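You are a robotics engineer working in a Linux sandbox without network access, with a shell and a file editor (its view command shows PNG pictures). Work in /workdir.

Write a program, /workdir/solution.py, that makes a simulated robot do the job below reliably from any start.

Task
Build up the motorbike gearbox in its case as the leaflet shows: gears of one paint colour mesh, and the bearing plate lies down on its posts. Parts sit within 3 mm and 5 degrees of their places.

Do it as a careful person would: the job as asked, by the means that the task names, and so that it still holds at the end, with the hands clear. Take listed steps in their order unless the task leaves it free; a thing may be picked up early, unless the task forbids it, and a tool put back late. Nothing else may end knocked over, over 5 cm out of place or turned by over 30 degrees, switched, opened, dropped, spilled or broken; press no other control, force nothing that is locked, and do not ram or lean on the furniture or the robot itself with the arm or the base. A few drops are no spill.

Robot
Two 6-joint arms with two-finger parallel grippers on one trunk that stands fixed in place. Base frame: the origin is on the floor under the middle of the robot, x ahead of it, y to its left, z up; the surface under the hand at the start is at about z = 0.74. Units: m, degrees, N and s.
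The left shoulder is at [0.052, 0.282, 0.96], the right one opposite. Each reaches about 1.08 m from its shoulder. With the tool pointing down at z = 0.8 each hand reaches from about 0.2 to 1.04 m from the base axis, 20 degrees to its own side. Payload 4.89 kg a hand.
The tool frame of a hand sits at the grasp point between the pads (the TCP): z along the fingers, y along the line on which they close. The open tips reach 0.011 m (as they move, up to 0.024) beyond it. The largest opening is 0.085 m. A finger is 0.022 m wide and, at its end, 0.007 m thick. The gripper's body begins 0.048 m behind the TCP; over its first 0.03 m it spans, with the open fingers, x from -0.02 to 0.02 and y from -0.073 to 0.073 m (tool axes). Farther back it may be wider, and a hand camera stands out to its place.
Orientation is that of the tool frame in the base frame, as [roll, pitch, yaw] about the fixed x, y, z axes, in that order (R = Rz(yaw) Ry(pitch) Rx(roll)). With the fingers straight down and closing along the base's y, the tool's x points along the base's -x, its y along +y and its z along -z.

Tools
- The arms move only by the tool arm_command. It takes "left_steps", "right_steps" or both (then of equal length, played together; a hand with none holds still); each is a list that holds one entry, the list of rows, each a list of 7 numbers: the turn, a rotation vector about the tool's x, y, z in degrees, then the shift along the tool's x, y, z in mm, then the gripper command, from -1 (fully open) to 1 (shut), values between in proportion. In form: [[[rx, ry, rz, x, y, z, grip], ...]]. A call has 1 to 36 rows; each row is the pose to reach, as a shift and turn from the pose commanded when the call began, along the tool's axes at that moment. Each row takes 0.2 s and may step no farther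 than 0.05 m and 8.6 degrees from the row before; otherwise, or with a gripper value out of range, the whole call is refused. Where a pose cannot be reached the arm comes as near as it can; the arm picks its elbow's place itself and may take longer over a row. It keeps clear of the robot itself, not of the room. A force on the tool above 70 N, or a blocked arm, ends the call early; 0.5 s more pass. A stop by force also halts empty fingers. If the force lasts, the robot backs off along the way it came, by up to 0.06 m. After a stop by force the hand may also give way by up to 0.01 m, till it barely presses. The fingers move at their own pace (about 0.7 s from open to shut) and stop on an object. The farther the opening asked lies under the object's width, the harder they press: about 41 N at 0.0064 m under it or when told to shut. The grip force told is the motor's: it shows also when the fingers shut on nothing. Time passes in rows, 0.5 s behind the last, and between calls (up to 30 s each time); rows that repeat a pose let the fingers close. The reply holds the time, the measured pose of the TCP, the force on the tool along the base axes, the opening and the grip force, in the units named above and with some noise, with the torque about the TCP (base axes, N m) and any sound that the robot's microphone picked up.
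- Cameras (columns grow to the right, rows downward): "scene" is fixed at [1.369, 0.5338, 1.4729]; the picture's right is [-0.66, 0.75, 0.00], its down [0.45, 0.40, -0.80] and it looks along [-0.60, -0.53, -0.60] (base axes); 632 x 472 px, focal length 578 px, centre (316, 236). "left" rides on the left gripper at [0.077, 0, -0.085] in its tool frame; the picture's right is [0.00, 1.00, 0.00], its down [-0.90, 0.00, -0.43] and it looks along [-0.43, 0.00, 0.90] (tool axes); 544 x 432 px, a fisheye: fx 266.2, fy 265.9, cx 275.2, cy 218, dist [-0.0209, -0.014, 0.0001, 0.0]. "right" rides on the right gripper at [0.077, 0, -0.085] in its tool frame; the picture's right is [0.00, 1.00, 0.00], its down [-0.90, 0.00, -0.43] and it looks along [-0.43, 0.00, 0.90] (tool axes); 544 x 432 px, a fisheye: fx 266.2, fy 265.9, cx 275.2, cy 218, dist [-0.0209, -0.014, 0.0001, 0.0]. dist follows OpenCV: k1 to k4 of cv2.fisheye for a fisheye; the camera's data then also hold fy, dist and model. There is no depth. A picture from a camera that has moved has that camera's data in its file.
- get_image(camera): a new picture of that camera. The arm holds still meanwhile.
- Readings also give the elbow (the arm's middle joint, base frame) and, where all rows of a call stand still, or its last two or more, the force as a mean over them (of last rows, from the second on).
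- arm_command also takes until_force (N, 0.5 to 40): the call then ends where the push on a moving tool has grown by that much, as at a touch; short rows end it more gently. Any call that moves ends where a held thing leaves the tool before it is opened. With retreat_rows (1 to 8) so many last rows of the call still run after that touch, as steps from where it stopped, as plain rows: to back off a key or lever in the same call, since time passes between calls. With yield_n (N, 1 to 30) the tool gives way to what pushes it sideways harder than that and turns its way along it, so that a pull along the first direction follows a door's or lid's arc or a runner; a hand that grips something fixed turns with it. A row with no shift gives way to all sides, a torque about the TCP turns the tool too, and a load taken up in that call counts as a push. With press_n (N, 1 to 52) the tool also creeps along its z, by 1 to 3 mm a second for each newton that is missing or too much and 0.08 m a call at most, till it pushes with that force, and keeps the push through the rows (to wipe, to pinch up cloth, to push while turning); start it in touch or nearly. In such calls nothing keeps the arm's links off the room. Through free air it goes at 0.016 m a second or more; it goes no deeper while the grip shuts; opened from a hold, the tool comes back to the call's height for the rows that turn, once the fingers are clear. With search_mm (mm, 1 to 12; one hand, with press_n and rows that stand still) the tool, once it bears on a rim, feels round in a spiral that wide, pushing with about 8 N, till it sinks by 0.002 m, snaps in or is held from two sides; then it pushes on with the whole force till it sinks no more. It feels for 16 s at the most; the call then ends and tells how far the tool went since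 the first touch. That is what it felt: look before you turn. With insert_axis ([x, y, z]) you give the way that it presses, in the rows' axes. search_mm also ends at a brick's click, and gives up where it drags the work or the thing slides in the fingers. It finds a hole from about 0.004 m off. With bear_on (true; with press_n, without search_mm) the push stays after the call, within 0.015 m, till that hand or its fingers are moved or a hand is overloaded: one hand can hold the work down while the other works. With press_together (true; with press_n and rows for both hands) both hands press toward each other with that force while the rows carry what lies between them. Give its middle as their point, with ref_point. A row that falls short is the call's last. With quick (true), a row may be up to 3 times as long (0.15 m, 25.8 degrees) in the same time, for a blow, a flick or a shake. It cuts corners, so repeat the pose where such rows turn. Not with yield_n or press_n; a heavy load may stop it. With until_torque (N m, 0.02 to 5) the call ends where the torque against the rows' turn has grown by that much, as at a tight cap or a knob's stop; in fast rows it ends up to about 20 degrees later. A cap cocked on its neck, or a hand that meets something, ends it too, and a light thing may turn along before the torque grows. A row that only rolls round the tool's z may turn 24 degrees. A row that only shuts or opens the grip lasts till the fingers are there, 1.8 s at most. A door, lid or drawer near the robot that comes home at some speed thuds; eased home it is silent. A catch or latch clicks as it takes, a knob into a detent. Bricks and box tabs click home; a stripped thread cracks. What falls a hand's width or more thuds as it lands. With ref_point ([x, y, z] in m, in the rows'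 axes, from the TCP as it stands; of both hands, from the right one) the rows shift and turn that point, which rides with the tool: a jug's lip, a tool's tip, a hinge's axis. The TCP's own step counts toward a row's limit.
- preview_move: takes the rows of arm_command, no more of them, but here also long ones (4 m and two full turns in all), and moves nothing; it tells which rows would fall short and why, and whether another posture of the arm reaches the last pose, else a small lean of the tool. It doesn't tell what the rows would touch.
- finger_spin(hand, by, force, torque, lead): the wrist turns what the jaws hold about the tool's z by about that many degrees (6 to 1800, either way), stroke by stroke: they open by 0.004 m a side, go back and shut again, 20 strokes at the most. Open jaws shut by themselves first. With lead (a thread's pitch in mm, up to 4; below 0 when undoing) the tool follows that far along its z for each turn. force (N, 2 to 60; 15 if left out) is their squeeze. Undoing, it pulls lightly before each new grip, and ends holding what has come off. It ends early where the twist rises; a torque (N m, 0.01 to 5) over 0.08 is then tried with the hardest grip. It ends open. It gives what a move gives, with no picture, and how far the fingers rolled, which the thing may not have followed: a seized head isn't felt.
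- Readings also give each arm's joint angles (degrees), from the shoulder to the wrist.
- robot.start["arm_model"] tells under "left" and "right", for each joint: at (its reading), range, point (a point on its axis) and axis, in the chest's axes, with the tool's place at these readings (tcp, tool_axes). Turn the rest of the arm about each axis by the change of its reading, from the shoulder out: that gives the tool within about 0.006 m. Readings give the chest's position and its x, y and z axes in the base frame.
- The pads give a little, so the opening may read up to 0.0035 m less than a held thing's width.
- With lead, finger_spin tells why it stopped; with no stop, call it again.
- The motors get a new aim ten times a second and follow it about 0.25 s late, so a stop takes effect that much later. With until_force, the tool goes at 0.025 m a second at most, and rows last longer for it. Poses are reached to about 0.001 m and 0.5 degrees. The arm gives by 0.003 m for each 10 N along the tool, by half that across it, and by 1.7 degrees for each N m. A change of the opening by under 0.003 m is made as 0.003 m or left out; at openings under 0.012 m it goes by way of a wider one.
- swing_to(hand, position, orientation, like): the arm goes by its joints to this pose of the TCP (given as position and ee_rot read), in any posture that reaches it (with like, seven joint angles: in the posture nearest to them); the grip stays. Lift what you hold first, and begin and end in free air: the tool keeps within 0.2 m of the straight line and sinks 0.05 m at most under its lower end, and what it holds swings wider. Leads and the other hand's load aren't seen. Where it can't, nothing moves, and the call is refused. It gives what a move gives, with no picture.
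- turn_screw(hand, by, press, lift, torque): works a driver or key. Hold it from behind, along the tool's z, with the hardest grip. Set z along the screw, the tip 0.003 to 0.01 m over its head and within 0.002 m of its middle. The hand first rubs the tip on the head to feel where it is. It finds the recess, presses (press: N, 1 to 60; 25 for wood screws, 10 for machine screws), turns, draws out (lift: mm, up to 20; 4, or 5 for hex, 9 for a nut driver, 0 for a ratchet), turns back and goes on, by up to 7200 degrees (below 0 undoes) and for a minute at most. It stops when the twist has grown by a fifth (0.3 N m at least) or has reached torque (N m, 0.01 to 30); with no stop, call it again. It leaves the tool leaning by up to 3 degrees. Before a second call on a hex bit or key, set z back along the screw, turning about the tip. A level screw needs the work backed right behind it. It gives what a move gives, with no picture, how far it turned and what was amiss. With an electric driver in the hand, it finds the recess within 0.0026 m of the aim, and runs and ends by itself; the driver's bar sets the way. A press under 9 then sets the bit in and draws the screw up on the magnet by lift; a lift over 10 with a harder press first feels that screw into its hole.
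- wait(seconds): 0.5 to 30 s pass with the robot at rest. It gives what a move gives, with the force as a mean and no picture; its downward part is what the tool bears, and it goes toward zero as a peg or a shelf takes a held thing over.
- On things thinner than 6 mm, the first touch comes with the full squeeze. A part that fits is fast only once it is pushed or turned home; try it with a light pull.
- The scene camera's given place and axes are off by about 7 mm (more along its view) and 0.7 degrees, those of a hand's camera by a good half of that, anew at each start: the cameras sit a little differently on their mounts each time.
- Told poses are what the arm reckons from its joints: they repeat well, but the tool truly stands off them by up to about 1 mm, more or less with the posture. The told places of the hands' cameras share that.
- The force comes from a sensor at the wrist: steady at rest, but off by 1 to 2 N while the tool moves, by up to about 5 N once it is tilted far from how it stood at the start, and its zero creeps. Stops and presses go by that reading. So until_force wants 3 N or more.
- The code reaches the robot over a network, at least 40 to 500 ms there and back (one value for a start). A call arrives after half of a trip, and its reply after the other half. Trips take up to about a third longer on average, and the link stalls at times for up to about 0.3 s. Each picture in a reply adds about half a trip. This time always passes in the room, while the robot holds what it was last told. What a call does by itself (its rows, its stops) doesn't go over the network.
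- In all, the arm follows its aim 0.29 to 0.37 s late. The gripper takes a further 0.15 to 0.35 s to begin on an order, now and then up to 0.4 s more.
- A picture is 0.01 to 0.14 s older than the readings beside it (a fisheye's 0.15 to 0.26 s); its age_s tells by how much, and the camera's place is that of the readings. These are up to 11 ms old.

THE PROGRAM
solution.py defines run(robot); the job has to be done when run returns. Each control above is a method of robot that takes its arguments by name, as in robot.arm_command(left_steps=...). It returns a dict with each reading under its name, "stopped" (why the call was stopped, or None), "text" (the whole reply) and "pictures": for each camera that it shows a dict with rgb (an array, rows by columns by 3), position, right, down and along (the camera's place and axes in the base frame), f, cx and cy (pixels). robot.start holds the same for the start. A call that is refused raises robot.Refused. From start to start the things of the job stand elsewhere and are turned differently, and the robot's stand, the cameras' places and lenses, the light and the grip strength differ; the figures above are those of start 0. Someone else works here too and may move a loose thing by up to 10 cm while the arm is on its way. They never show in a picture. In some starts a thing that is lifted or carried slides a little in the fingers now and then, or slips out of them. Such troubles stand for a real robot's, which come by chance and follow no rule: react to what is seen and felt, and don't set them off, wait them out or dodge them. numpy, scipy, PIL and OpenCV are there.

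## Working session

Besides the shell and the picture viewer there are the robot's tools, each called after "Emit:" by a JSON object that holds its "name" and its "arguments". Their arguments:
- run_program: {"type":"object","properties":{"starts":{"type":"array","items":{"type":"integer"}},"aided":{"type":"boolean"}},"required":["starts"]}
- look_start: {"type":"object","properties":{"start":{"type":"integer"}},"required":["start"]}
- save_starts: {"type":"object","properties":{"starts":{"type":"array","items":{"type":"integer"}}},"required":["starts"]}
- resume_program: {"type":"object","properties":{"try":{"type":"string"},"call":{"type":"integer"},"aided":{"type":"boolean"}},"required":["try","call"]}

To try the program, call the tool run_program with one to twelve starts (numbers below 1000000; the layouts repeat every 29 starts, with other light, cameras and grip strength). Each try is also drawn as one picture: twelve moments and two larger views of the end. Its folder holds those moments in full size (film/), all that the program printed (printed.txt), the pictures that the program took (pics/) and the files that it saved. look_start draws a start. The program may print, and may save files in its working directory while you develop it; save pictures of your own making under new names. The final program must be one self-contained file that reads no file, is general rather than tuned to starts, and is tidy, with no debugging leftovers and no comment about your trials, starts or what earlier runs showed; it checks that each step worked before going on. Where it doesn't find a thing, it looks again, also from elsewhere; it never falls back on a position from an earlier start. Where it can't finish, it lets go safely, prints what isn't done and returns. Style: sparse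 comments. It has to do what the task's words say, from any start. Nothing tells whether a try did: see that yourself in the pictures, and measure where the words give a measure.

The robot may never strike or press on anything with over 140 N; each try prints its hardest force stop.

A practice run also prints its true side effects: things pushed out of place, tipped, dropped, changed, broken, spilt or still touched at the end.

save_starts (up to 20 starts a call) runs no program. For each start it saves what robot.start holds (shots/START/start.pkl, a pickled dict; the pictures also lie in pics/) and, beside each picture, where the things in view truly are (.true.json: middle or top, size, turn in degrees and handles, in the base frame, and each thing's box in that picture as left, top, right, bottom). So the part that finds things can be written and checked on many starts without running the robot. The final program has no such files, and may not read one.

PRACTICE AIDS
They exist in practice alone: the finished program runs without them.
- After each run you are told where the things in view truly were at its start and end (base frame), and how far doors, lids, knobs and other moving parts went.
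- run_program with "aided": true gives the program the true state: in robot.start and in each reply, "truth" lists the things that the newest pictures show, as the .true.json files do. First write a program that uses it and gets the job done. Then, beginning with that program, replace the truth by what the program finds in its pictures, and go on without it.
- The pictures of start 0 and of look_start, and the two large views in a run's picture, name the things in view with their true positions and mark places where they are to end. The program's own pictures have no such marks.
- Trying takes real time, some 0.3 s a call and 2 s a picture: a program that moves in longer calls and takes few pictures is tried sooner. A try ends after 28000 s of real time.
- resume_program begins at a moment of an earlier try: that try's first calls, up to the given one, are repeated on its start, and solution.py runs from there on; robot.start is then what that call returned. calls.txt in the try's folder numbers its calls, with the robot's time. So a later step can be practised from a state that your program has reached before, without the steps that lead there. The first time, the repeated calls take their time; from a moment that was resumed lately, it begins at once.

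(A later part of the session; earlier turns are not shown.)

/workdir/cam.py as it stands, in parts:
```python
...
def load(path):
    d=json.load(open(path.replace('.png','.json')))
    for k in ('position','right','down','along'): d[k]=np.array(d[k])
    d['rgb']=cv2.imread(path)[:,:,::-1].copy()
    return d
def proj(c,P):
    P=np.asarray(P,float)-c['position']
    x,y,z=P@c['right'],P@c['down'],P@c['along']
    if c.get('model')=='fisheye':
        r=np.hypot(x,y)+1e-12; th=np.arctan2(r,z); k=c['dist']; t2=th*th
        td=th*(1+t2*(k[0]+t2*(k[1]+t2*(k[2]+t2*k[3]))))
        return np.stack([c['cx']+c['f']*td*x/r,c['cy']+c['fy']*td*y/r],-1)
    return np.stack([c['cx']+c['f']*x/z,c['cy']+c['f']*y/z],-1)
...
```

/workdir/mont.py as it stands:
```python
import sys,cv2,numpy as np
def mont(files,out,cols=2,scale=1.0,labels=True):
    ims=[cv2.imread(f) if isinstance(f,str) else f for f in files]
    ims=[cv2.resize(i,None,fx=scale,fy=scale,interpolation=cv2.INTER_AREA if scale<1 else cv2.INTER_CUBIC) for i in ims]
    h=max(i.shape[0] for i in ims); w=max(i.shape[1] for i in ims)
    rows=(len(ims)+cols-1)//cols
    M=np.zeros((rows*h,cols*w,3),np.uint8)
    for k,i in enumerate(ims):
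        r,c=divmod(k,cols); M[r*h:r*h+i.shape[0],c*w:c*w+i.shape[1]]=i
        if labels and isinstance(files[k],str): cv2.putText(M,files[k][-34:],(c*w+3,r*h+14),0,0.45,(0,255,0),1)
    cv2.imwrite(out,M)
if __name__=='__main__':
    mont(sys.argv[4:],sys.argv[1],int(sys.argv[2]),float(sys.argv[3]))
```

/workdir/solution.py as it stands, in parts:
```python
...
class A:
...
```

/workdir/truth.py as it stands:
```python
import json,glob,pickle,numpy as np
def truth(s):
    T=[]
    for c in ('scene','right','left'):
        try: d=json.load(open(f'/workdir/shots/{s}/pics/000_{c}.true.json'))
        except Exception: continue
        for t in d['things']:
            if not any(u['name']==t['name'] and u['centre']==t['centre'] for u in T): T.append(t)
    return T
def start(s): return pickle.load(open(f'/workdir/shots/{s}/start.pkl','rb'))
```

View /workdir/v/a.png

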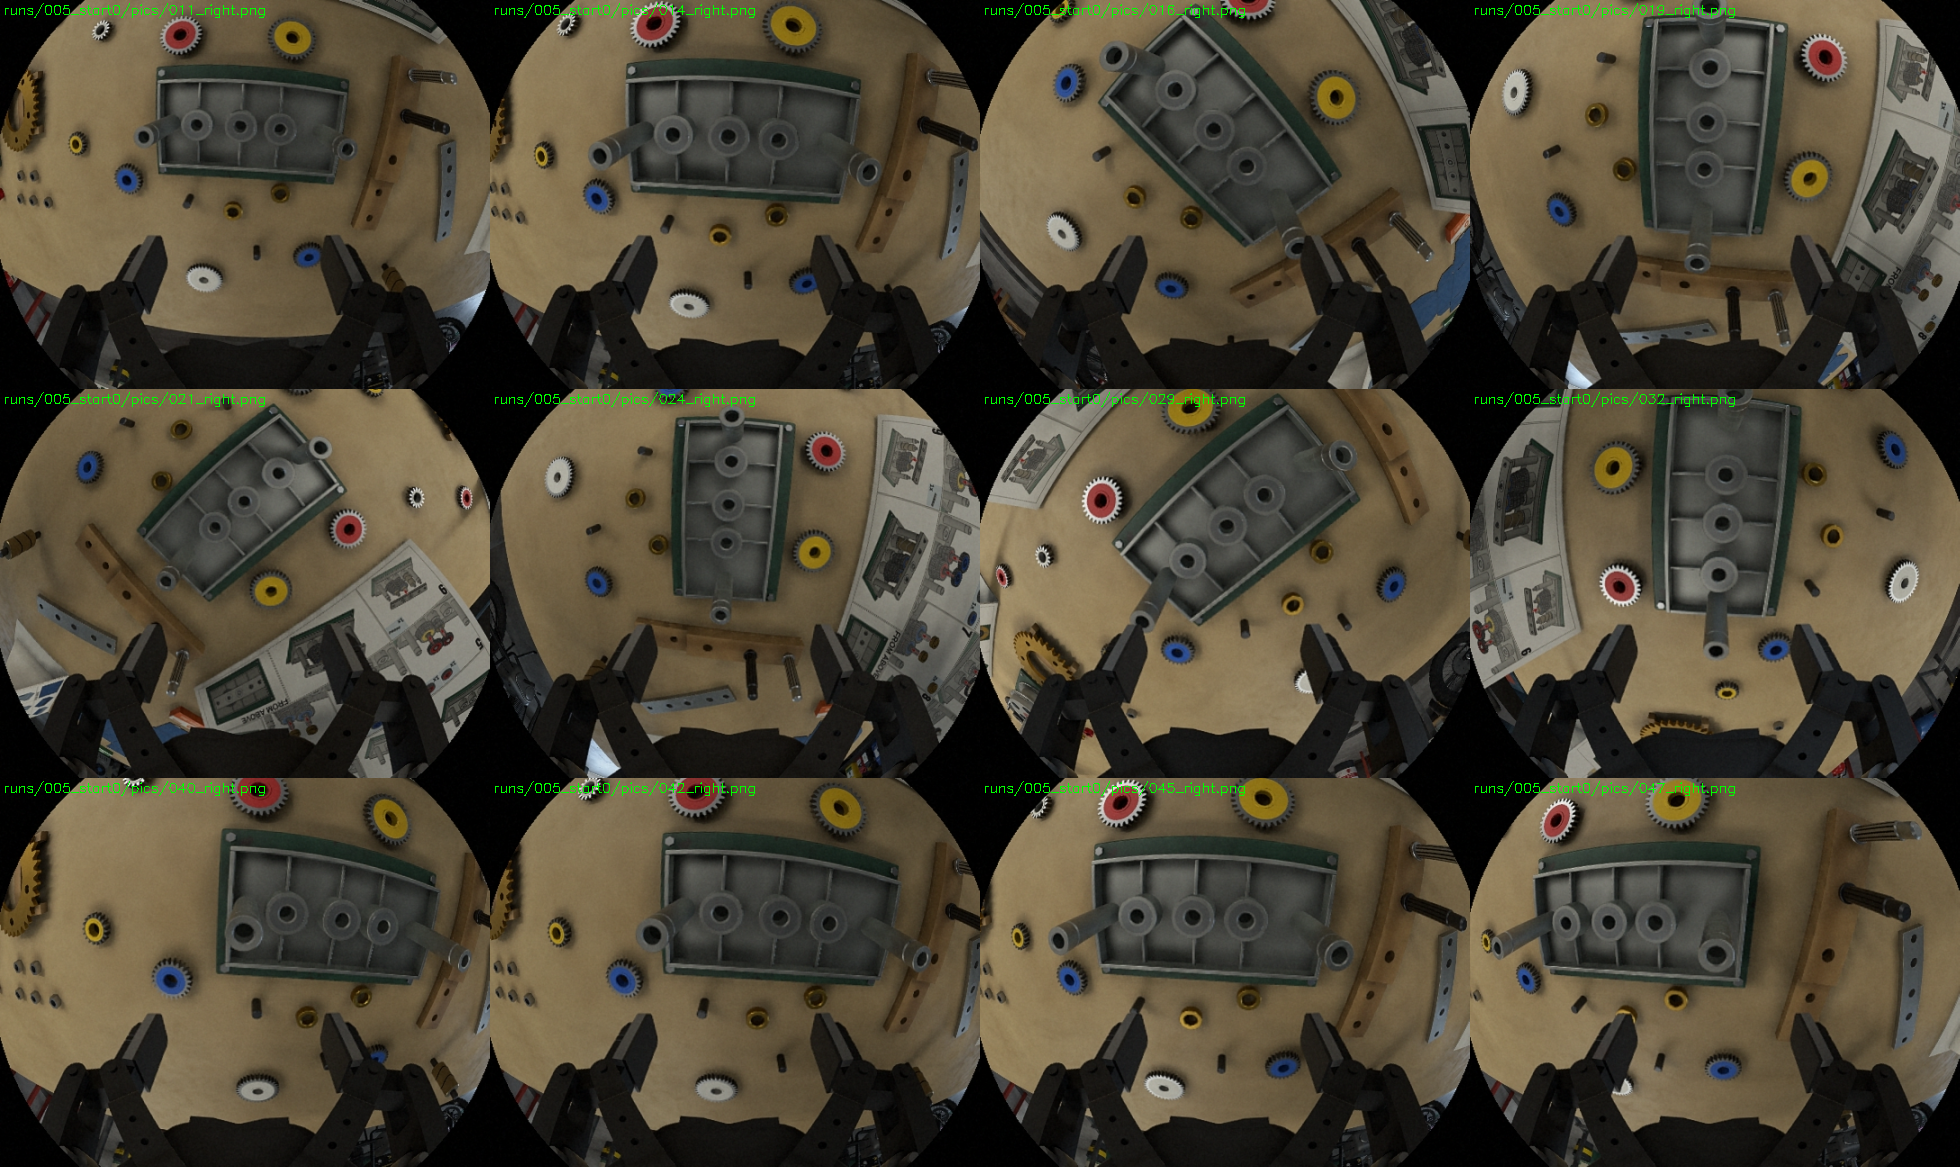

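View /workdir/v/b.png

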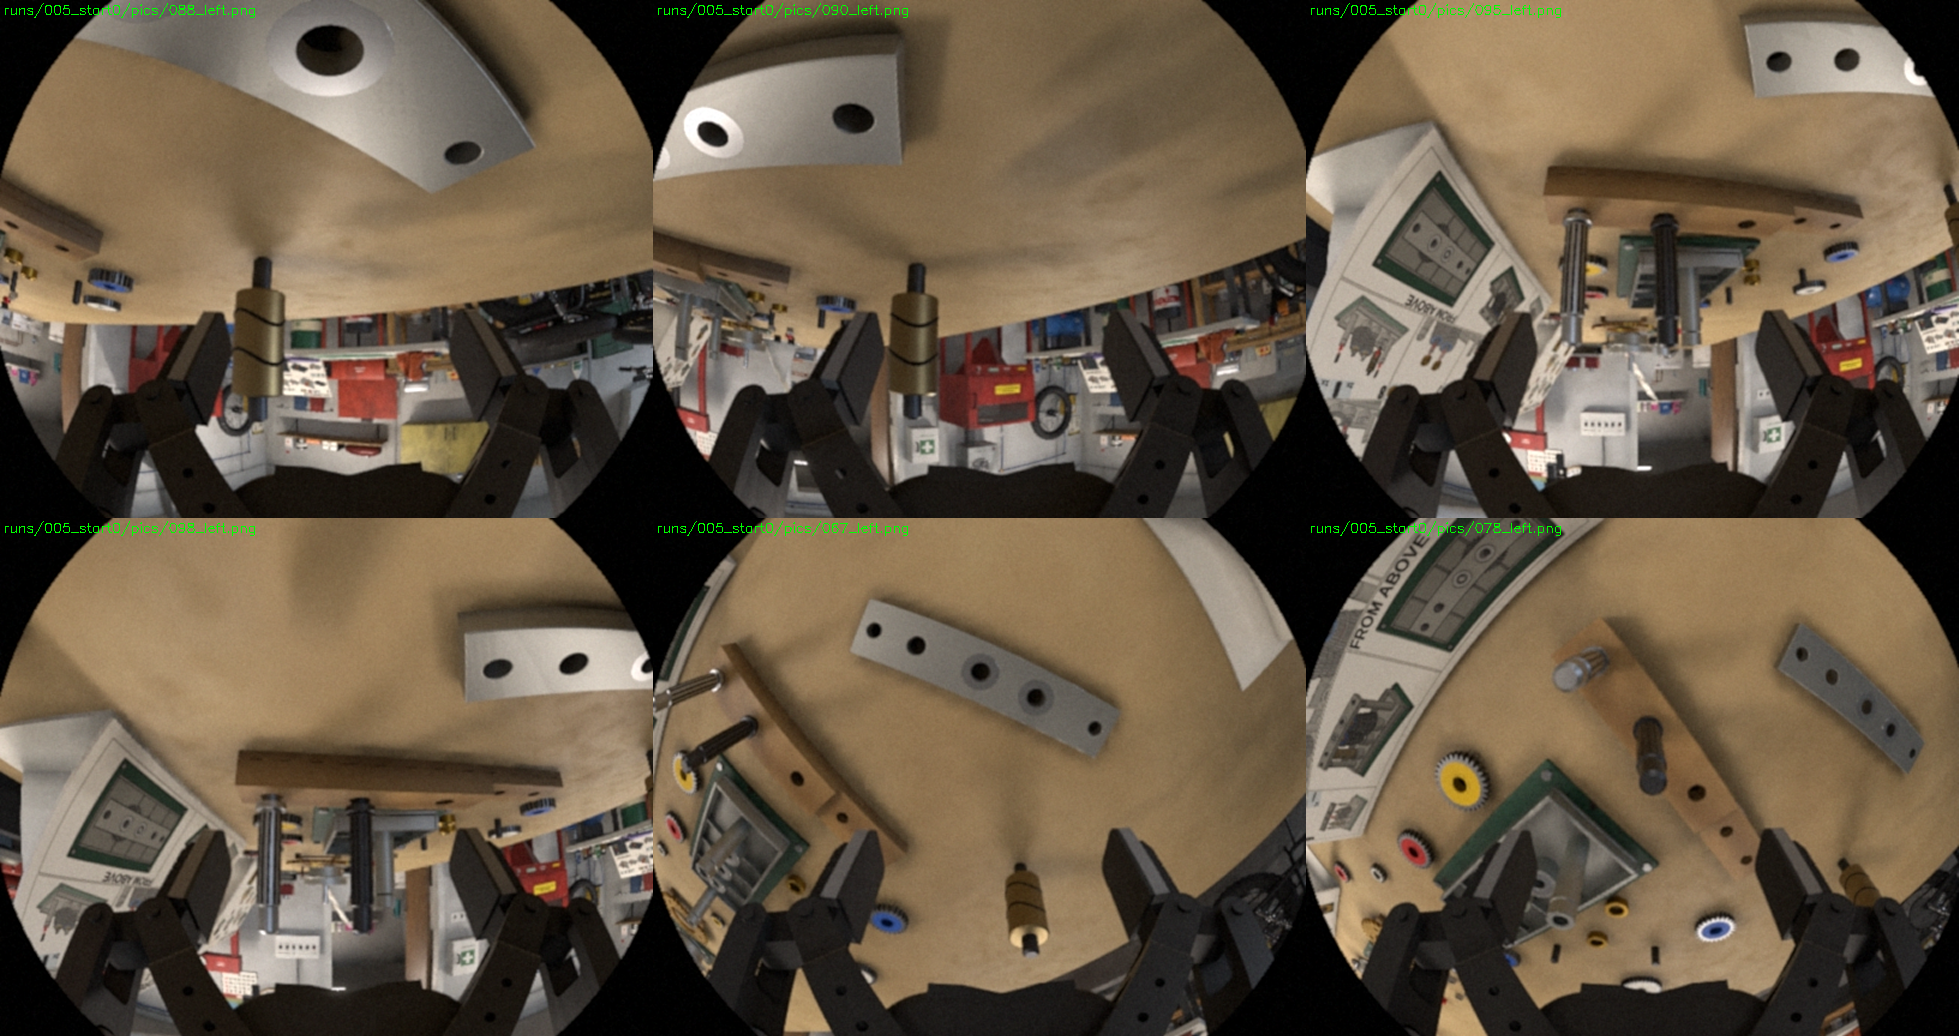

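```bash
cd /workdir; cat > ba1.py <<'E'
from cam import *
import pickle,sys
from scipy.optimize import least_squares
from scipy.spatial.transform import Rotation as Rot
from scipy import ndimage as ndi
np.set_printoptions(precision=2,suppress=True,linewidth=200)
def corr(c,m):
    R=np.array([c['right'],c['down'],c['along']]).T
    U,_,V=np.linalg.svd(R);R=U@V
    d=dict(c); d['position']=c['position']+R@m[:3]*1e-3; R=R@Rot.from_rotvec(m[3:6],degrees=True).as_matrix()
    d['right'],d['down'],d['along']=R.T
    if len(m)>6: d['f']=c['f']*(1+m[6]*1e-3); d['fy']=c['fy']*(1+m[6]*1e-3)
    return d
def samp(c,P):
    if 'g' not in c: c['g']=c['rgb'].astype(np.float32).mean(2)
    uv=proj(c,P); return ndi.map_coordinates(c['g'],[uv[...,1],uv[...,0]],order=1,mode='nearest')
def hole(c,P,r,search):
    res=0.0004;n=int((search+r+.003)/res);a=np.arange(-n,n+1)*res
    X,Y=np.meshgrid(a,a,indexing='ij'); I=samp(c,P+np.stack([X,Y,0*X],-1)).astype(np.float32)
    k=int((r+.002)/res);b=np.arange(-k,k+1)*res;rr=np.hypot(*np.meshgrid(b,b))
    T=np.clip((rr-r)/.0006,-1,1).astype(np.float32)
    S=cv2.matchTemplate(I,T,cv2.TM_CCOEFF_NORMED,mask=(rr<r+.002).astype(np.float32)); S[~np.isfinite(S)]=0
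    i,j=np.unravel_index(S.argmax(),S.shape); Q=P+[a[i+k],a[j+k],0]; sc=S.max()
    th=np.linspace(0,2*np.pi,48,endpoint=False);D=np.stack([np.cos(th),np.sin(th),0*th],-1)
    for it in range(2):
        t=r+np.arange(-.002,.00201,.0001); pr=samp(c,Q+D[:,None]*t[None,:,None])
        g=ndi.gaussian_filter1d(pr,3,axis=1,order=1,mode='nearest'); g=np.maximum(g-0.5*g.max(1,keepdims=True),0)+1e-9
        e=(g*t).sum(1)/g.sum(1); A=np.c_[D[:,:2],np.ones(48)]; w=np.ones(48)
        for _ in range(5):
            x=np.linalg.lstsq(A*w[:,None],e*w,rcond=None)[0]; rs=e-A@x; w=1/np.sqrt(1+(rs/.00015)**2)
        Q=Q+[x[0],x[1],0]; r=x[2]
    return Q,r,sc,np.median(abs(rs))
def ba(cs,P,rad,npar=6):
    m=np.zeros(npar);P=np.array(P,float)
    for it,search in enumerate((.008,.003,.002)):
        obs=[];R=[[] for _ in P]
        for i,c in enumerate(cs):
            cc=corr(c,m)
            for j,p in enumerate(P):
                uv=proj(cc,p)
                if not(25<uv[0]<520 and 15<uv[1]<300) or np.hypot(uv[0]-272,uv[1]-216)>245: continue
                Q,r,sc,q=hole(cc,p,rad[j],search)
                if sc>.75 and q<.0002: obs.append((i,j,proj(cc,Q),np.linalg.norm(p-cc['position']))); R[j].append(r)
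        def f(x):
            cc=[corr(c,x[:npar]) for c in cs]; PP=x[npar:].reshape(-1,3)*1e-3
            return np.concatenate([(proj(cc[i],PP[j])-uv)*d/.266 for i,j,uv,d in obs]+[x[:npar]*.002])
        s=least_squares(f,np.r_[m,P.ravel()*1e3],loss='soft_l1',f_scale=.2); m=s.x[:npar];P=s.x[npar:].reshape(-1,3)*1e-3
        r=s.fun[:-npar].reshape(-1,2); print(len(obs),'rms mm',np.sqrt((r**2).mean()),'m',m)
    C=np.linalg.inv(s.jac.T@s.jac)*(r**2).mean(); print('sd',np.sqrt(np.diag(C)))
    print(P*1e3,[round(np.median(x)*2e3,2) for x in R])
    for i in range(len(cs)): print(i,[np.round(rr,2).tolist() for o,rr in zip(obs,r) if o[0]==i])
    u=(P[-1]-P[0]);u[2]=0;u/=np.linalg.norm(u);print('along',(P-P[0])@u*1e3,'across',np.cross(P-P[0],u)[:,2]*1e3)
    return m,P
if __name__=='__main__':
    log=pickle.load(open('runs/005_start0/log.pkl','rb'))
    cs=[c for h,r,c in log if h=='right'][1:]
    P=[[0.678,-0.153,0.835],[0.68,-0.12,0.771],[0.683,-0.076,0.772],[0.686,-0.035,0.772],[0.688,0.013,0.836]]
    m,P=ba(cs,P,[.005,.006,.006,.006,.005])
    ba(cs,P,[.005,.006,.006,.006,.005],7)
    def mount(h,r,c):
        R=Rot.from_euler('xyz',r[h+'_ee_rot'],degrees=True); return R.inv().apply(c['position']-r[h+'_position'])*1e3,R.inv().apply([c['right'],c['along']]).ravel()*1e3
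    print(mount(*log[2]),mount(log[2][0],log[2][1],corr(log[2][2],m)))
    cs=[c for h,r,c in log if h=='left'][:8]
    u=np.array([np.cos(np.radians(20)),np.sin(np.radians(20)),0]);P=[np.array([.782,.272,.75])+u*t for t in(-.083,-.051,-.005,.035,.083)]
    m2,P2=ba(cs,P,[.005,.006,.006,.006,.005])
    pickle.dump((m,m2),open('m0.pkl','wb'))
E
python3 ba1.py
```

```text
57 rms mm 0.12926420448105475 m [ 4.73 -9.15 18.3  -0.02 -0.32  0.54]
68 rms mm 0.1274134065321615 m [ 4.87 -9.61 19.32 -0.02 -0.36  0.55]
68 rms mm 0.12735272777500242 m [ 4.87 -9.6  19.3  -0.02 -0.36  0.55]
sd [0.13 3.26 6.71 0.04 0.04 0.03 0.07 0.1  7.45 0.05 0.06 7.44 0.05 0.04 7.45 0.05 0.06 7.46 0.08 0.13 7.47]
[[ 683.93 -152.68  811.26]
 [ 686.3  -120.84  746.68]
 [ 689.75  -75.04  746.56]
 [ 692.66  -33.99  746.89]
 [ 696.2    14.83  811.46]] [np.float64(10.34), np.float64(12.24), np.float64(12.11), np.float64(11.91), np.float64(10.0)]
0 [[-0.08, 0.11], [0.19, 0.07], [0.54, 0.11], [0.19, 0.1], [0.18, 0.27]]
1 [[-0.08, -0.06], [-0.0, 0.08], [-0.04, 0.02], [-0.1, -0.02], [-0.1, 0.02]]
2 [[0.0, 0.05], [0.11, 0.06], [0.15, 0.05], [0.22, 0.11], [0.33, -0.05]]
3 [[0.08, -0.08], [0.01, -0.02], [0.11, -0.04], [0.17, -0.05]]
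4 [[-0.04, -0.09], [-0.0, -0.04], [-0.07, 0.09], [0.03, -0.04], [-0.08, 0.09]]
5 [[-0.07, -0.01], [-0.05, -0.07], [-0.0, 0.06], [-0.01, 0.16], [0.01, 0.14]]
6 [[-0.01, -0.13], [-0.01, -0.08], [-0.03, -0.17], [-0.05, -0.15], [-0.02, -0.15]]
7 [[-0.01, 0.18], [0.02, 0.17], [-0.09, 0.26], [-0.15, 0.22], [-0.03, 0.21]]
8 [[-0.1, -0.11], [0.09, 0.05], [0.03, 0.03], [0.19, -0.08]]
9 [[0.01, -0.18], [0.06, 0.02], [0.05, -0.09], [0.06, -0.37], [-0.07, -0.37]]
10 [[0.07, 0.07], [0.02, 0.01], [-0.14, 0.08], [-0.05, 0.06], [-0.17, 0.14]]
11 [[-0.02, -0.04], [0.04, -0.2], [-0.18, -0.22], [-0.09, -0.16], [-0.12, -0.09]]
12 [[0.01, -0.16], [0.04, -0.2], [0.08, -0.09], [0.01, -0.14], [-0.08, -0.02]]
13 [[-0.06, 0.0], [-0.06, -0.01], [-0.15, 0.08], [-0.2, 0.14], [-0.15, 0.18]]
along [  0.    31.93  77.87 119.01 167.96] across [0.   0.03 0.13 0.04 0.  ]
47 rms mm 0.13187790482342313 m [ 4.69 -8.56 17.7  -0.15 -0.31  0.54 -7.66]
68 rms mm 0.12618702791148734 m [ 4.86 -9.84 19.98 -0.02 -0.35  0.54 -0.99]
68 rms mm 0.12702373115931262 m [ 4.85 -9.82 19.91 -0.02 -0.35  0.54 -1.  ]
sd [0.13 3.27 6.76 0.04 0.04 0.03 1.62 0.07 0.1  7.46 0.05 0.06 7.44 0.05 0.04 7.46 0.05 0.06 7.46 0.08 0.13 7.48]
[[ 683.93 -152.67  810.83]
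 [ 686.3  -120.85  746.25]
 [ 689.75  -75.04  746.13]
 [ 692.66  -33.99  746.47]
 [ 696.19   14.81  811.02]] [np.float64(10.34), np.float64(12.24), np.float64(12.11), np.float64(11.91), np.float64(10.0)]
0 [[-0.07, 0.11], [0.19, 0.08], [0.53, 0.12], [0.18, 0.1], [0.17, 0.26]]
1 [[-0.09, -0.06], [-0.01, 0.08], [-0.04, 0.02], [-0.1, -0.02], [-0.08, 0.02]]
2 [[-0.01, 0.04], [0.11, 0.06], [0.15, 0.05], [0.22, 0.11], [0.33, -0.05]]
3 [[0.08, -0.09], [0.01, -0.03], [0.11, -0.04], [0.17, -0.04]]
4 [[-0.04, -0.08], [-0.01, -0.03], [-0.07, 0.09], [0.03, -0.04], [-0.06, 0.08]]
5 [[-0.07, -0.01], [-0.06, -0.06], [-0.0, 0.08], [-0.01, 0.16], [0.02, 0.12]]
6 [[-0.01, -0.13], [-0.02, -0.08], [-0.03, -0.17], [-0.05, -0.15], [-0.02, -0.16]]
7 [[-0.02, 0.18], [0.02, 0.17], [-0.08, 0.26], [-0.14, 0.22], [-0.01, 0.21]]
8 [[-0.1, -0.11], [0.09, 0.05], [0.04, 0.02], [0.19, -0.08]]
9 [[0.01, -0.19], [0.05, 0.02], [0.05, -0.09], [0.06, -0.36], [-0.07, -0.36]]
10 [[0.09, 0.06], [0.03, 0.0], [-0.13, 0.09], [-0.06, 0.07], [-0.22, 0.15]]
11 [[-0.04, -0.04], [0.04, -0.2], [-0.17, -0.22], [-0.09, -0.16], [-0.12, -0.08]]
12 [[-0.01, -0.15], [0.03, -0.21], [0.07, -0.09], [0.01, -0.14], [-0.06, -0.02]]
13 [[-0.03, 0.01], [-0.05, -0.0], [-0.15, 0.08], [-0.21, 0.13], [-0.17, 0.18]]
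along [  0.    31.91  77.85 119.   167.93] across [0.   0.04 0.13 0.04 0.  ]
(array([ 77.7 ,  -1.11, -84.1 ]), array([   0.75, 1000.  ,   -1.15, -430.3 ,    1.42,  902.7 ])) (array([ 78.06,   3.78, -62.55]), array([ -10.57,  999.94,    0.33, -430.5 ,   -4.85,  902.58]))
31 rms mm 0.116170023734866 m [-2.45 -6.98 21.5  -0.33 -0.37  0.32]
30 rms mm 0.11399918104126794 m [-2.42 -5.78 18.87 -0.35 -0.37  0.33]
30 rms mm 0.11449698914087157 m [-2.42 -5.74 18.79 -0.35 -0.38  0.33]
sd [ 0.27  7.29 15.37  0.08  0.06  0.03  0.06  0.06 17.04  0.06  0.06 17.07  0.07  0.08 17.12  0.1   0.09 17.15  0.2   0.11 17.17]
[[702.69 242.83 734.07]
 [732.76 253.86 733.83]
 [776.02 269.77 734.3 ]
 [814.47 283.96 734.47]
 [860.39 300.59 734.41]] [np.float64(10.32), np.float64(12.14), np.float64(12.02), np.float64(12.05), np.float64(9.95)]
0 [[0.0, 0.01], [-0.06, -0.02], [0.04, 0.15], [0.06, -0.02], [0.06, -0.02]]
1 [[-0.17, -0.15], [-0.06, -0.18], [-0.18, 0.05], [-0.1, -0.1], [-0.03, -0.09]]
2 [[0.17, -0.12], [0.2, -0.11], [-0.03, 0.13], [-0.01, 0.13], [0.04, 0.07]]
3 [[-0.16, -0.15], [-0.05, -0.13], [0.06, 0.28], [-0.06, 0.36], [0.13, 0.06]]
4 [[0.16, 0.06], [0.14, -0.04]]
5 [[-0.12, -0.06], [-0.08, 0.12], [-0.03, -0.13], [-0.03, -0.0], [-0.08, 0.18]]
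6 [[0.04, -0.05], [0.05, -0.03]]
7 [[0.06, -0.0]]
along [  0.    32.03  78.12 119.1  167.95] across [ 0.   -0.01 -0.08 -0.18  0.  ]
```

```bash
cd /workdir; cat > side.py <<'E'
from ba1 import *
def side(c,p,z0=.735,z1=.86,w=.025,res=.00015):
    d=np.array(p)-c['position'][:2];d/=np.linalg.norm(d);n=np.array([d[1],-d[0]])
    Z,T=np.meshgrid(np.arange(z1,z0,-res),np.arange(-w,w,res),indexing='ij')
    P=np.stack([p[0]+n[0]*T,p[1]+n[1]*T,Z],-1);uv=proj(c,P).astype(np.float32)
    im=cv2.remap(c['rgb'],uv[...,0],uv[...,1],cv2.INTER_CUBIC)[:,:,::-1].copy()
    im=(255*(im/255)**.7).astype(np.uint8)
    for z in np.arange(.74,z1,.005):
        v=int((z1-z)/res);cv2.line(im,(0,v),(30,v),(0,255,0),1);cv2.putText(im,'%d'%round(z*1e3),(32,v+4),0,.4,(0,255,0));cv2.line(im,(im.shape[1]-30,v),(im.shape[1],v),(0,255,0),1)
    for t in np.arange(-.02,.021,.005):
        u=int((t+w)/res);cv2.line(im,(u,0),(u,20),(0,255,0),1)
    return im
if __name__=='__main__':
    log=pickle.load(open('runs/005_start0/log.pkl','rb'))
    m,m2=pickle.load(open('m0.pkl','rb'))
    m2[:3]-=15.8*np.array([0,-.43,.903]);print(m2)
    cs=[corr(c,m2) for h,r,c in log if h=='left']
    from mont import mont
    mont([side(cs[8],[.921,.174]),side(cs[9],[.921,.174]),side(cs[11],[.61,.133]),side(cs[11],[.664,.125]),side(cs[10],[.61,.133])],'v/a.png',5)
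    print([c['position'] for c in cs[8:]])
    for i,(p,r) in enumerate([([.6962,.0148,.836],.005),([.6927,-.034,.7715],.006)]):
        ob=[]
        for c in cs[:8]:
            Q,rr,sc,q=hole(c,np.array(p),r,.006)
            if sc>.8: ob.append((c,proj(c,Q)))
        if len(ob)>1: print(len(ob),tri(*zip(*ob))*1e3)
E
python3 side.py
```

```text
[-2.42  1.05  4.52 -0.35 -0.38  0.33]
[array([0.78, 0.3 , 0.81]), array([0.86, 0.36, 0.81]), array([0.65, 0.31, 0.86]), array([0.65, 0.32, 0.82])]
6 [696.04  15.06 835.69]
2 [691.16 -32.33 772.51]
```

View /workdir/v/a.png

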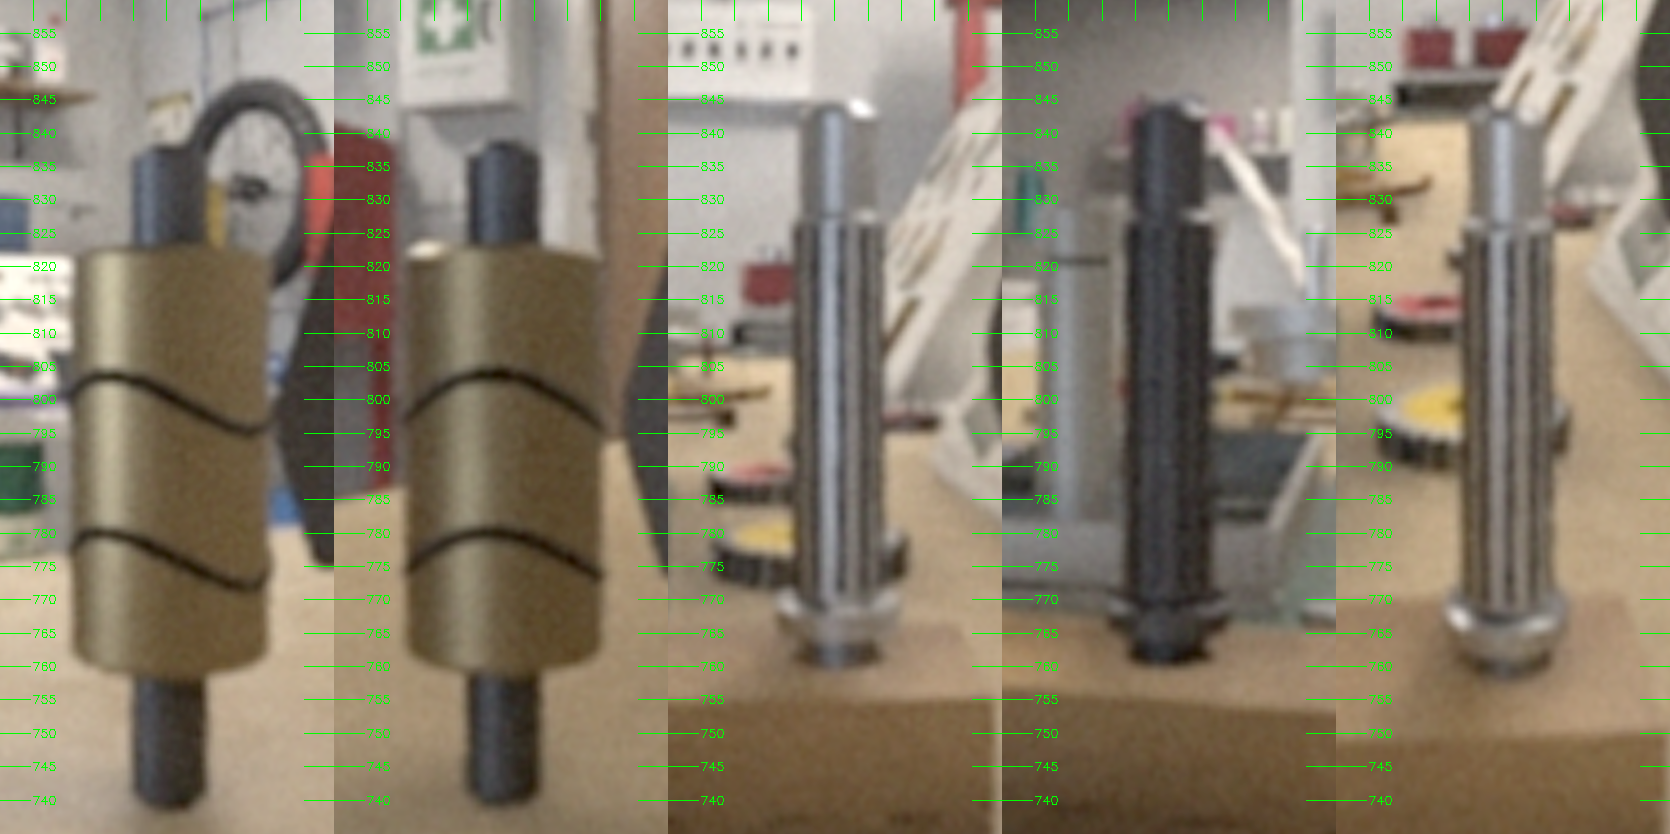

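```bash
cd /workdir
cat > col.py <<'E'
from cam import *
from truth import *
np.set_printoptions(precision=2,suppress=True,linewidth=200)
for s in list(range(0,29,2)):
    d=start(s);T=truth(s)
    for h in('left','right'):
        c=d['pictures'][h];L=np.log(c['rgb'].astype(np.float32)+4);L=cv2.GaussianBlur(L,(0,0),.7)
        a=L[...,0]-L[...,1];b=L[...,2]-L[...,1];m=(a>.05)&(a<.45)&(b<-.2)&(b>-.9)&(L[...,1]>3.6)
        t=np.array([np.median(a[m]),np.median(b[m]),np.median(L[...,1][m])]);o=[]
        for n in('first output gear','second output gear','third output gear','fourth input gear','bearing plate'):
            q=[x for x in T if x['name']==n][0];th=np.linspace(0,6.28,16)
            uv=proj(c,np.array(q['centre'])+np.stack([.013*np.cos(th),.013*np.sin(th),0*th+.006],-1)).astype(int)
            if uv.min()<10 or uv[:,1].max()>255 or uv[:,0].max()>500 or uv[:,0].min()<40: o.append('-'.ljust(19));continue
            o.append(str(np.median(np.stack([a,b,L[...,1]],-1)[uv[:,1],uv[:,0]],0)-t))
        print(s,h[0],t,np.array([a[m].std(),b[m].std()]),*o)
E
python3 col.py
```

```text
0 l [ 0.19 -0.34  4.76] [0.03 0.06] -                   [ 0.04 -0.97  0.2 ] [ 0.72  0.27 -0.65] -                   -                  
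0 r [ 0.14 -0.33  4.7 ] [0.03 0.06] -                   [ 0.06 -1.45  0.1 ] [ 1.02  0.26 -1.01] -                   -                  
2 l [ 0.11 -0.31  4.92] [0.03 0.05] [-0.13  0.26  0.49] [ 0.04 -0.88  0.25] -                   [-0.48  0.82 -0.56] -                  
2 r [ 0.15 -0.33  4.88] [0.03 0.07] -                   [ 0.04 -1.03  0.15] -                   [-0.41  0.7  -0.77] -                  
4 l [ 0.17 -0.37  4.81] [0.02 0.06] -                   -                   [ 0.94  0.28 -0.87] [-0.58  0.89 -0.44] [-0.18  0.26 -0.13]
4 r [ 0.19 -0.39  4.87] [0.03 0.06] -                   -                   [ 0.4   0.28 -0.23] [-0.25  0.56 -0.11] [-0.14  0.27  0.21]
6 l [ 0.17 -0.38  4.63] [0.02 0.05] -                   [ 0.02 -0.59 -0.04] -                   [-0.27  0.56 -0.34] [-0.15  0.28 -0.2 ]
6 r [ 0.12 -0.3   4.83] [0.03 0.06] -                   [ 0.04 -0.89 -0.16] -                   [-0.22  0.54 -0.54] -                  
8 l [ 0.17 -0.39  4.68] [0.03 0.07] -                   [ 0.04 -1.11  0.2 ] [ 1.02  0.25 -1.04] [-0.37  0.71 -0.4 ] -                  
8 r [ 0.17 -0.36  4.9 ] [0.03 0.06] [-0.13  0.25  0.38] [ 0.03 -0.66  0.38] [ 0.64  0.28 -0.46] [-0.24  0.5   0.31] [-0.15  0.27 -0.01]
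10 l [ 0.11 -0.36  4.48] [0.03 0.05] -                   [ 0.04 -0.99  0.32] -                   [-0.54  0.85 -0.38] [-0.16  0.29 -0.18]
10 r [ 0.19 -0.4   4.85] [0.03 0.06] [-0.13  0.26  0.49] [ 0.04 -1.11  0.2 ] -                   [-0.48  0.77 -0.6 ] [-0.14  0.23 -0.4 ]
12 l [ 0.16 -0.33  4.76] [0.03 0.05] -                   [ 0.04 -0.99  0.21] [ 0.44  0.25 -0.37] -                   [-0.14  0.28 -0.13]
12 r [ 0.09 -0.42  4.33] [0.05 0.21] -                   [-0.06 -1.02  0.6 ] [ 0.92  0.5  -0.42] -                   [-0.25  0.39 -0.55]
14 l [ 0.11 -0.31  4.78] [0.02 0.07] [-0.13  0.25  0.44] [ 0.05 -1.26  0.13] [ 1.05  0.27 -0.96] -                   -                  
14 r [ 0.11 -0.32  4.75] [0.02 0.05] -                   [ 0.04 -0.8   0.28] [ 0.46  0.28 -0.25] -                   [-0.15  0.26  0.04]
16 l [ 0.14 -0.28  4.81] [0.02 0.06] [-0.13  0.25  0.42] [ 0.03 -0.69  0.15] -                   -                   -                  
16 r [ 0.16 -0.29  4.66] [0.03 0.07] [-0.13  0.24  0.44] [ 0.05 -1.01  0.15] [ 0.93  0.26 -0.86] -                   -                  
18 l [ 0.17 -0.38  4.73] [0.03 0.06] -                   [ 0.04 -0.95  0.19] -                   [-0.43  0.76 -0.41] [-0.15  0.27 -0.42]
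18 r [ 0.19 -0.37  4.86] [0.03 0.06] -                   [ 0.06 -1.33  0.05] -                   -                   [-0.17  0.3  -0.54]
20 l [ 0.16 -0.32  4.88] [0.03 0.05] [-0.13  0.26  0.38] [ 0.04 -0.93  0.19] -                   -                   -                  
20 r [ 0.14 -0.32  4.78] [0.03 0.06] [-0.13  0.25  0.21] [ 0.05 -1.09 -0.04] -                   -                   -                  
22 l [ 0.12 -0.33  4.66] [0.03 0.05] -                   -                   [ 0.72  0.28 -0.66] -                   [-0.14  0.27 -0.12]
22 r [ 0.16 -0.35  4.72] [0.03 0.06] [-0.14  0.25  0.49] [ 0.05 -1.31  0.24] [ 1.05  0.26 -1.  ] -                   -                  
24 l [ 0.14 -0.36  4.79] [0.02 0.05] [-0.13  0.26  0.43] [ 0.05 -1.13  0.19] [ 0.75  0.28 -0.6 ] [-0.65  0.91 -0.42] -                  
24 r [ 0.14 -0.36  4.88] [0.02 0.05] -                   [ 0.04 -0.77  0.24] -                   [-0.42  0.76 -0.37] [-0.14  0.28  0.25]
26 l [ 0.2  -0.34  5.12] [0.03 0.06] [-0.14  0.25  0.38] -                   [ 1.04  0.26 -0.97] [-0.36  0.71 -0.28] -                  
26 r [ 0.13 -0.3   4.99] [0.03 0.05] -                   -                   -                   -                   [-0.14  0.27  0.04]
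28 l [ 0.18 -0.36  4.67] [0.03 0.05] -                   [ 0.04 -1.15  0.24] [ 0.88  0.28 -0.78] [-0.52  0.84 -0.32] -                  
28 r [ 0.17 -0.34  4.88] [0.03 0.06] -                   [ 0.05 -1.23  0.15] [ 0.98  0.25 -0.9 ] [-0.6   0.88 -0.44] -                  
```

```bash
cd /workdir; cat > exp_base.py <<'E'
import numpy as np, time, pickle
from scipy.spatial.transform import Rotation as Rot
np.set_printoptions(precision=2,suppress=True,linewidth=200)
def pose(r,h): return np.array(r[h+'_position']), Rot.from_euler('xyz',r[h+'_ee_rot'],degrees=True)
def down(yaw=0,pitch=0):
    return Rot.from_euler('z',yaw,degrees=True)*Rot.from_euler('y',-pitch,degrees=True)*Rot.from_matrix(np.diag([-1.,1,-1]))
class A:
    def __init__(s,robot):
        s.robot=robot; s.r=robot.start; s.c={h:pose(s.r,h) for h in('left','right')}; s.log=[]; s.g={'left':-1,'right':-1}; s.quiet=False
    def err(s,h):
        p,R=pose(s.r,h); return (p-s.c[h][0])*1000,(R*s.c[h][1].inv()).as_rotvec(degrees=True)
    def both(s,goals,hold=1,step=45,rstep=8,**kw):
        D={}
        for h,(p,R) in goals.items():
            p0,R0=s.c[h]; D[h]=R0.inv().apply(np.array(p)-p0)*1000,(R0.inv()*R).as_rotvec(degrees=True)
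        n=int(max(max(np.linalg.norm(d)/step,np.linalg.norm(w)/rstep) for d,w in D.values()))+1
        S={h+'_steps':[[list(w*min(k,n)/n)+list(d*min(k,n)/n)+[s.g[h]] for k in range(1,n+1+hold)]] for h,(d,w) in D.items()}
        s.r=s.robot.arm_command(**S,**kw)
        for h,(p,R) in goals.items():
            s.c[h]=(np.array(p,float),R)
            if not s.quiet or s.r['stopped']: print('go',h[0],np.array(p)*1000,*s.err(h),s.r[h+'_contact_force'],s.r[h+'_finger_gap'],s.r[h+'_grip_force'],(s.r['stopped'] or '')[:90])
            if s.r['stopped']: s.c[h]=(pose(s.r,h)[0],R)
    def go(s,h,p,R=None,g=None,**kw):
        if g is not None: s.g[h]=g
        s.both({h:(p,s.c[h][1] if R is None else R)},**kw)
    def grip(s,h,g): s.go(h,s.c[h][0],g=g,hold=0)
    def wait(s,h,t=0.5):
        s.r=s.robot.wait(seconds=t); print('   wait',*s.err(h),s.r[h+'_contact_force'],s.r[h+'_torque'],s.r[h+'_finger_gap'])
    def pic(s,h):
        r=s.robot.get_image(camera=h); s.log.append((h,dict(s.r),r['pictures'][h])); return r
    def save(s): pickle.dump(s.log,open('log.pkl','wb'))
E
cat exp_base.py - > solution.py <<'E'
def run(robot):
    a=A(robot)
    a.both({'right':([0.5,-0.15,1.0],down(0)),'left':([0.5,0.05,1.12],down(-90,60))})
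    a.pic('left')
    a.grip('right',1); a.pic('left')
    a.go('right',[0.5,-0.15,1.0],down(90),g=1); a.pic('left')
    for g in (0.5,0,-0.5,-1):
        a.grip('right',g); a.pic('left')
    a.go('right',[0.5,-0.15,1.0],down(-90)); a.pic('left')
    a.go('left',[0.5,0.15,1.12],down(-90,30)); a.go('left',[0.5,0.35,1.12],down(0,0))
    a.go('right',[0.45,-0.15,0.8],down(0))
    for g in (1,0.75,0.5,0.25,0,-0.25,-0.5,-0.75,-1):
        a.grip('right',g)
        a.go('right',[0.45,-0.15,0.772])
        a.go('right',[0.45,-0.15,0.745],step=2,until_force=4,hold=0)
        print('TOUCH',a.r['right_finger_gap'],a.r['right_position'],a.r['right_contact_force'])
        a.go('right',[0.45,-0.15,0.775])
    a.save()
E
```

```text
(no output)
```

Emit:
{"name": "run_program", "arguments": {"starts": [4], "aided": true}}

```text
start 4: the program ran to its end; ended at 87 s after 55 calls; force stops 0; side effects: none; picture: runs/006_start4/film.png
truly, at the start (base frame, m): input shaft middle [0.867, -0.127, 0.795], turned -84.0 degrees; output shaft middle [0.813, -0.133, 0.795], turned -84.0 degrees; selector drum middle [0.891, 0.061, 0.755], turned -93.0 degrees; first input gear middle [0.695, 0.247, 0.746], turned 126.0 degrees; first output gear middle [0.831, 0.272, 0.746], turned 127.0 degrees; second input gear middle [0.893, 0.125, 0.746], turned 74.0 degrees; second output gear middle [0.806, 0.169, 0.746], turned 107.0 degrees; third input gear middle [0.604, 0.138, 0.746], turned -12.0 degrees; third output gear middle [0.633, 0.043, 0.746], turned 69.0 degrees; fourth input gear middle [0.528, 0.192, 0.746], turned 167.0 degrees; fourth output gear middle [0.698, 0.183, 0.746], turned 21.0 degrees; thrust collar middle [0.886, -0.057, 0.745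], turned 77.0 degrees; case dowel middle [0.545, 0.002, 0.753], turned -156.0 degrees; thrust collar middle [0.658, -0.051, 0.745], turned 59.0 degrees; case dowel middle [0.951, -0.186, 0.753], turned -137.0 degrees; bearing plate middle [0.71, -0.25, 0.745], turned -141.0 degrees
truly, at the end (base frame, m): input shaft middle [0.867, -0.127, 0.795], turned -84.0 degrees; output shaft middle [0.813, -0.133, 0.795], turned -84.0 degrees; selector drum middle [0.891, 0.061, 0.755], turned -93.0 degrees; first input gear middle [0.695, 0.247, 0.746], turned 126.0 degrees; first output gear middle [0.831, 0.272, 0.746], turned 127.0 degrees; second input gear middle [0.893, 0.125, 0.746], turned 74.0 degrees; second output gear middle [0.806, 0.169, 0.746], turned 107.0 degrees; third input gear middle [0.604, 0.138, 0.746], turned -12.0 degrees; third output gear middle [0.633, 0.043, 0.746], turned 69.0 degrees; fourth input gear middle [0.528, 0.192, 0.746], turned 167.0 degrees; fourth output gear middle [0.698, 0.183, 0.746], turned 21.0 degrees; thrust collar middle [0.886, -0.057, 0.745], turned 77.0 degrees; case dowel middle [0.545, 0.002, 0.753], turned -156.0 degrees; thrust collar middle [0.658, -0.051, 0.745], turned 59.0 degrees; case dowel middle [0.951, -0.186, 0.753], turned -137.0 degrees; bearing plate middle [0.71, -0.25, 0.745], turned -141.0 degrees
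2 0.1 
go r [ 450. -150.  775.] [-0.7  0.2  0. ] [-0.1  0.  -0. ] [-0.6, -0.6, -0.2] 0.0428 0.1 
go r [ 450. -150.  772.] [-0.4  0.2  0. ] [-0.1 -0.1 -0. ] [-0.5, -0.3, 0.0] 0.0428 0.1 
go r [ 450. -150.  745.] [-0.5  0.4 17.1] [-0.  0. -0.] [-0.3, -0.2, 1.2] 0.0428 0.2 stopped in row 8 (right hand): the force on the tool changed by as much as was asked; the 
TOUCH 0.0428 [0.4495, -0.1496, 0.7621] [-0.3, -0.2, 1.2]
go r [ 450. -150.  775.] [ 0.1 -0.5 -0.2] [-0.1  0.  -0. ] [0.1, 0.0, -0.4] 0.0428 0.0 
go r [ 450. -150.  775.] [ 0.1 -0.5 -0.1] [-0.1  0.  -0. ] [0.1, -0.3, -0.3] 0.0529 0.0 
go r [ 450. -150.  772.] [ 0.4 -0.2 -0.1] [-0.1  0.  -0. ] [-0.7, -0.6, 0.1] 0.0529 0.1 
go r [ 450. -150.  745.] [ 0.3 -0.1 15.2] [-0.  0. -0.] [0.0, -0.4, 1.1] 0.0529 0.1 stopped in row 8 (right hand): the force on the tool changed by as much as was asked; the 
TOUCH 0.0529 [0.4503, -0.1501, 0.7602] [0.0, -0.4, 1.1]
go r [ 450. -150.  775.] [ 0.  -0.3  0.2] [-0.1  0.  -0. ] [-0.3, -0.3, -0.1] 0.0529 0.2 
go r [ 450. -150.  775.] [ 0.  -0.3  0.3] [-0.1  0.  -0. ] [-0.1, -0.5, -0.4] 0.0639 0.1 
go r [ 450. -150.  772.] [-0.1 -0.1  0.4] [-0.1  0.  -0. ] [0.0, -0.2, -0.1] 0.0639 0.0 
go r [ 450. -150.  745.] [ 0.2 -0.2 12.8] [-0.  0. -0.] [-0.1, -0.5, 0.9] 0.0639 0.1 stopped in row 10 (right hand): the force on the tool changed by as much as was asked; the
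TOUCH 0.0639 [0.4502, -0.1502, 0.7578] [-0.1, -0.5, 0.9]
go r [ 450. -150.  775.] [-0.3 -0.1  0. ] [-0.1  0.  -0.1] [-0.4, -0.2, -0.4] 0.0639 0.1 
go r [ 450. -150.  775.] [-0.4 -0.1  0.1] [-0.1  0.  -0. ] [-0.5, -0.2, -0.6] 0.0747 0.1 
go r [ 450. -150.  772.] [-0.6 -0.1  0.1] [-0.1  0.  -0. ] [-0.5, -0.3, 0.4] 0.0747 0.1 
go r [ 450. -150.  745.] [-0.6 -0.1  9.5] [-0.  0. -0.] [-0.2, -0.8, 1.2] 0.0752 0.2 stopped in row 12 (right hand): the force on the tool changed by as much as was asked; the
TOUCH 0.0752 [0.4494, -0.1501, 0.7545] [-0.2, -0.8, 1.2]
go r [ 450. -150.  775.] [-0.1 -0.3 -0.1] [-0.1  0.  -0.1] [0.0, 0.1, -0.5] 0.0747 0.0 
go r [ 450. -150.  775.] [-0.1 -0.3  0. ] [-0.1  0.  -0.1] [-0.2, 0.0, -0.3] 0.0851 0.0 
go r [ 450. -150.  772.] [0.3 0.  0. ] [-0.1  0.  -0.1] [-0.1, 0.1, 0.1] 0.0849 0.1 
go r [ 450. -150.  745.] [0.2 0.2 5.7] [-0.  0. -0.] [-0.6, 0.0, 1.2] 0.0851 0.2 stopped in row 14 (right hand): the force on the tool changed by as much as was asked; the
TOUCH 0.0851 [0.4502, -0.1498, 0.7507] [-0.6, 0.0, 1.2]
go r [ 450. -150.  775.] [-0.2 -0.2 -0.1] [-0.1  0.  -0.1] [-1.0, -0.3, -0.4] 0.0849 0.1
```

```bash
cd /workdir; grep TOUCH runs/006_start4/printed.txt; cat > hand.py <<'E'
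from ba1 import *
from mont import mont
log=pickle.load(open('runs/006_start4/log.pkl','rb'))
ims=[]
for k in (0,1,2,6,7):
    h,r,c=log[k];p=np.array(r['right_position']);res=.0006
    Z,X=np.meshgrid(np.arange(.30,-.04,-res),np.arange(-.15,.15,res),indexing='ij')
    uv=proj(c,p+np.stack([X,0*X,Z],-1)).astype(np.float32)
    im=cv2.remap(c['rgb'],uv[...,0],uv[...,1],cv2.INTER_CUBIC)[:,:,::-1];im=(255*(im/255)**.5).astype(np.uint8).copy()
    for z in np.arange(-.02,.3,.02):
        v=int((.3-z)/res);cv2.putText(im,'%d'%round(z*1e3),(2,v+4),0,.4,(0,255,0))
        for x in np.arange(-.14,.15,.02): cv2.circle(im,(int((x+.15)/res),v),1,(0,255,0) if abs(x)>.001 else (0,0,255),-1)
    ims.append(im)
mont(ims+[cv2.imread('runs/006_start4/film/01_%s'%[f for f in __import__('os').listdir('runs/006_start4/film') if f[:2]=='01'][0][3:])[:,:500]],'v/a.png',3)
E
python3 hand.py
```

```text
TOUCH 0.0 [0.4501, -0.1494, 0.7638] [-0.3, 0.2, 0.9]
TOUCH 0.0108 [0.4498, -0.1506, 0.7642] [0.0, 0.1, 0.4]
TOUCH 0.0207 [0.4498, -0.1498, 0.764] [0.2, -0.5, 0.7]
TOUCH 0.032 [0.4508, -0.1498, 0.7632] [0.0, -0.7, 1.5]
TOUCH 0.0428 [0.4495, -0.1496, 0.7621] [-0.3, -0.2, 1.2]
TOUCH 0.0529 [0.4503, -0.1501, 0.7602] [0.0, -0.4, 1.1]
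TOUCH 0.0639 [0.4502, -0.1502, 0.7578] [-0.1, -0.5, 0.9]
TOUCH 0.0752 [0.4494, -0.1501, 0.7545] [-0.2, -0.8, 1.2]
TOUCH 0.0851 [0.4502, -0.1498, 0.7507] [-0.6, 0.0, 1.2]
```

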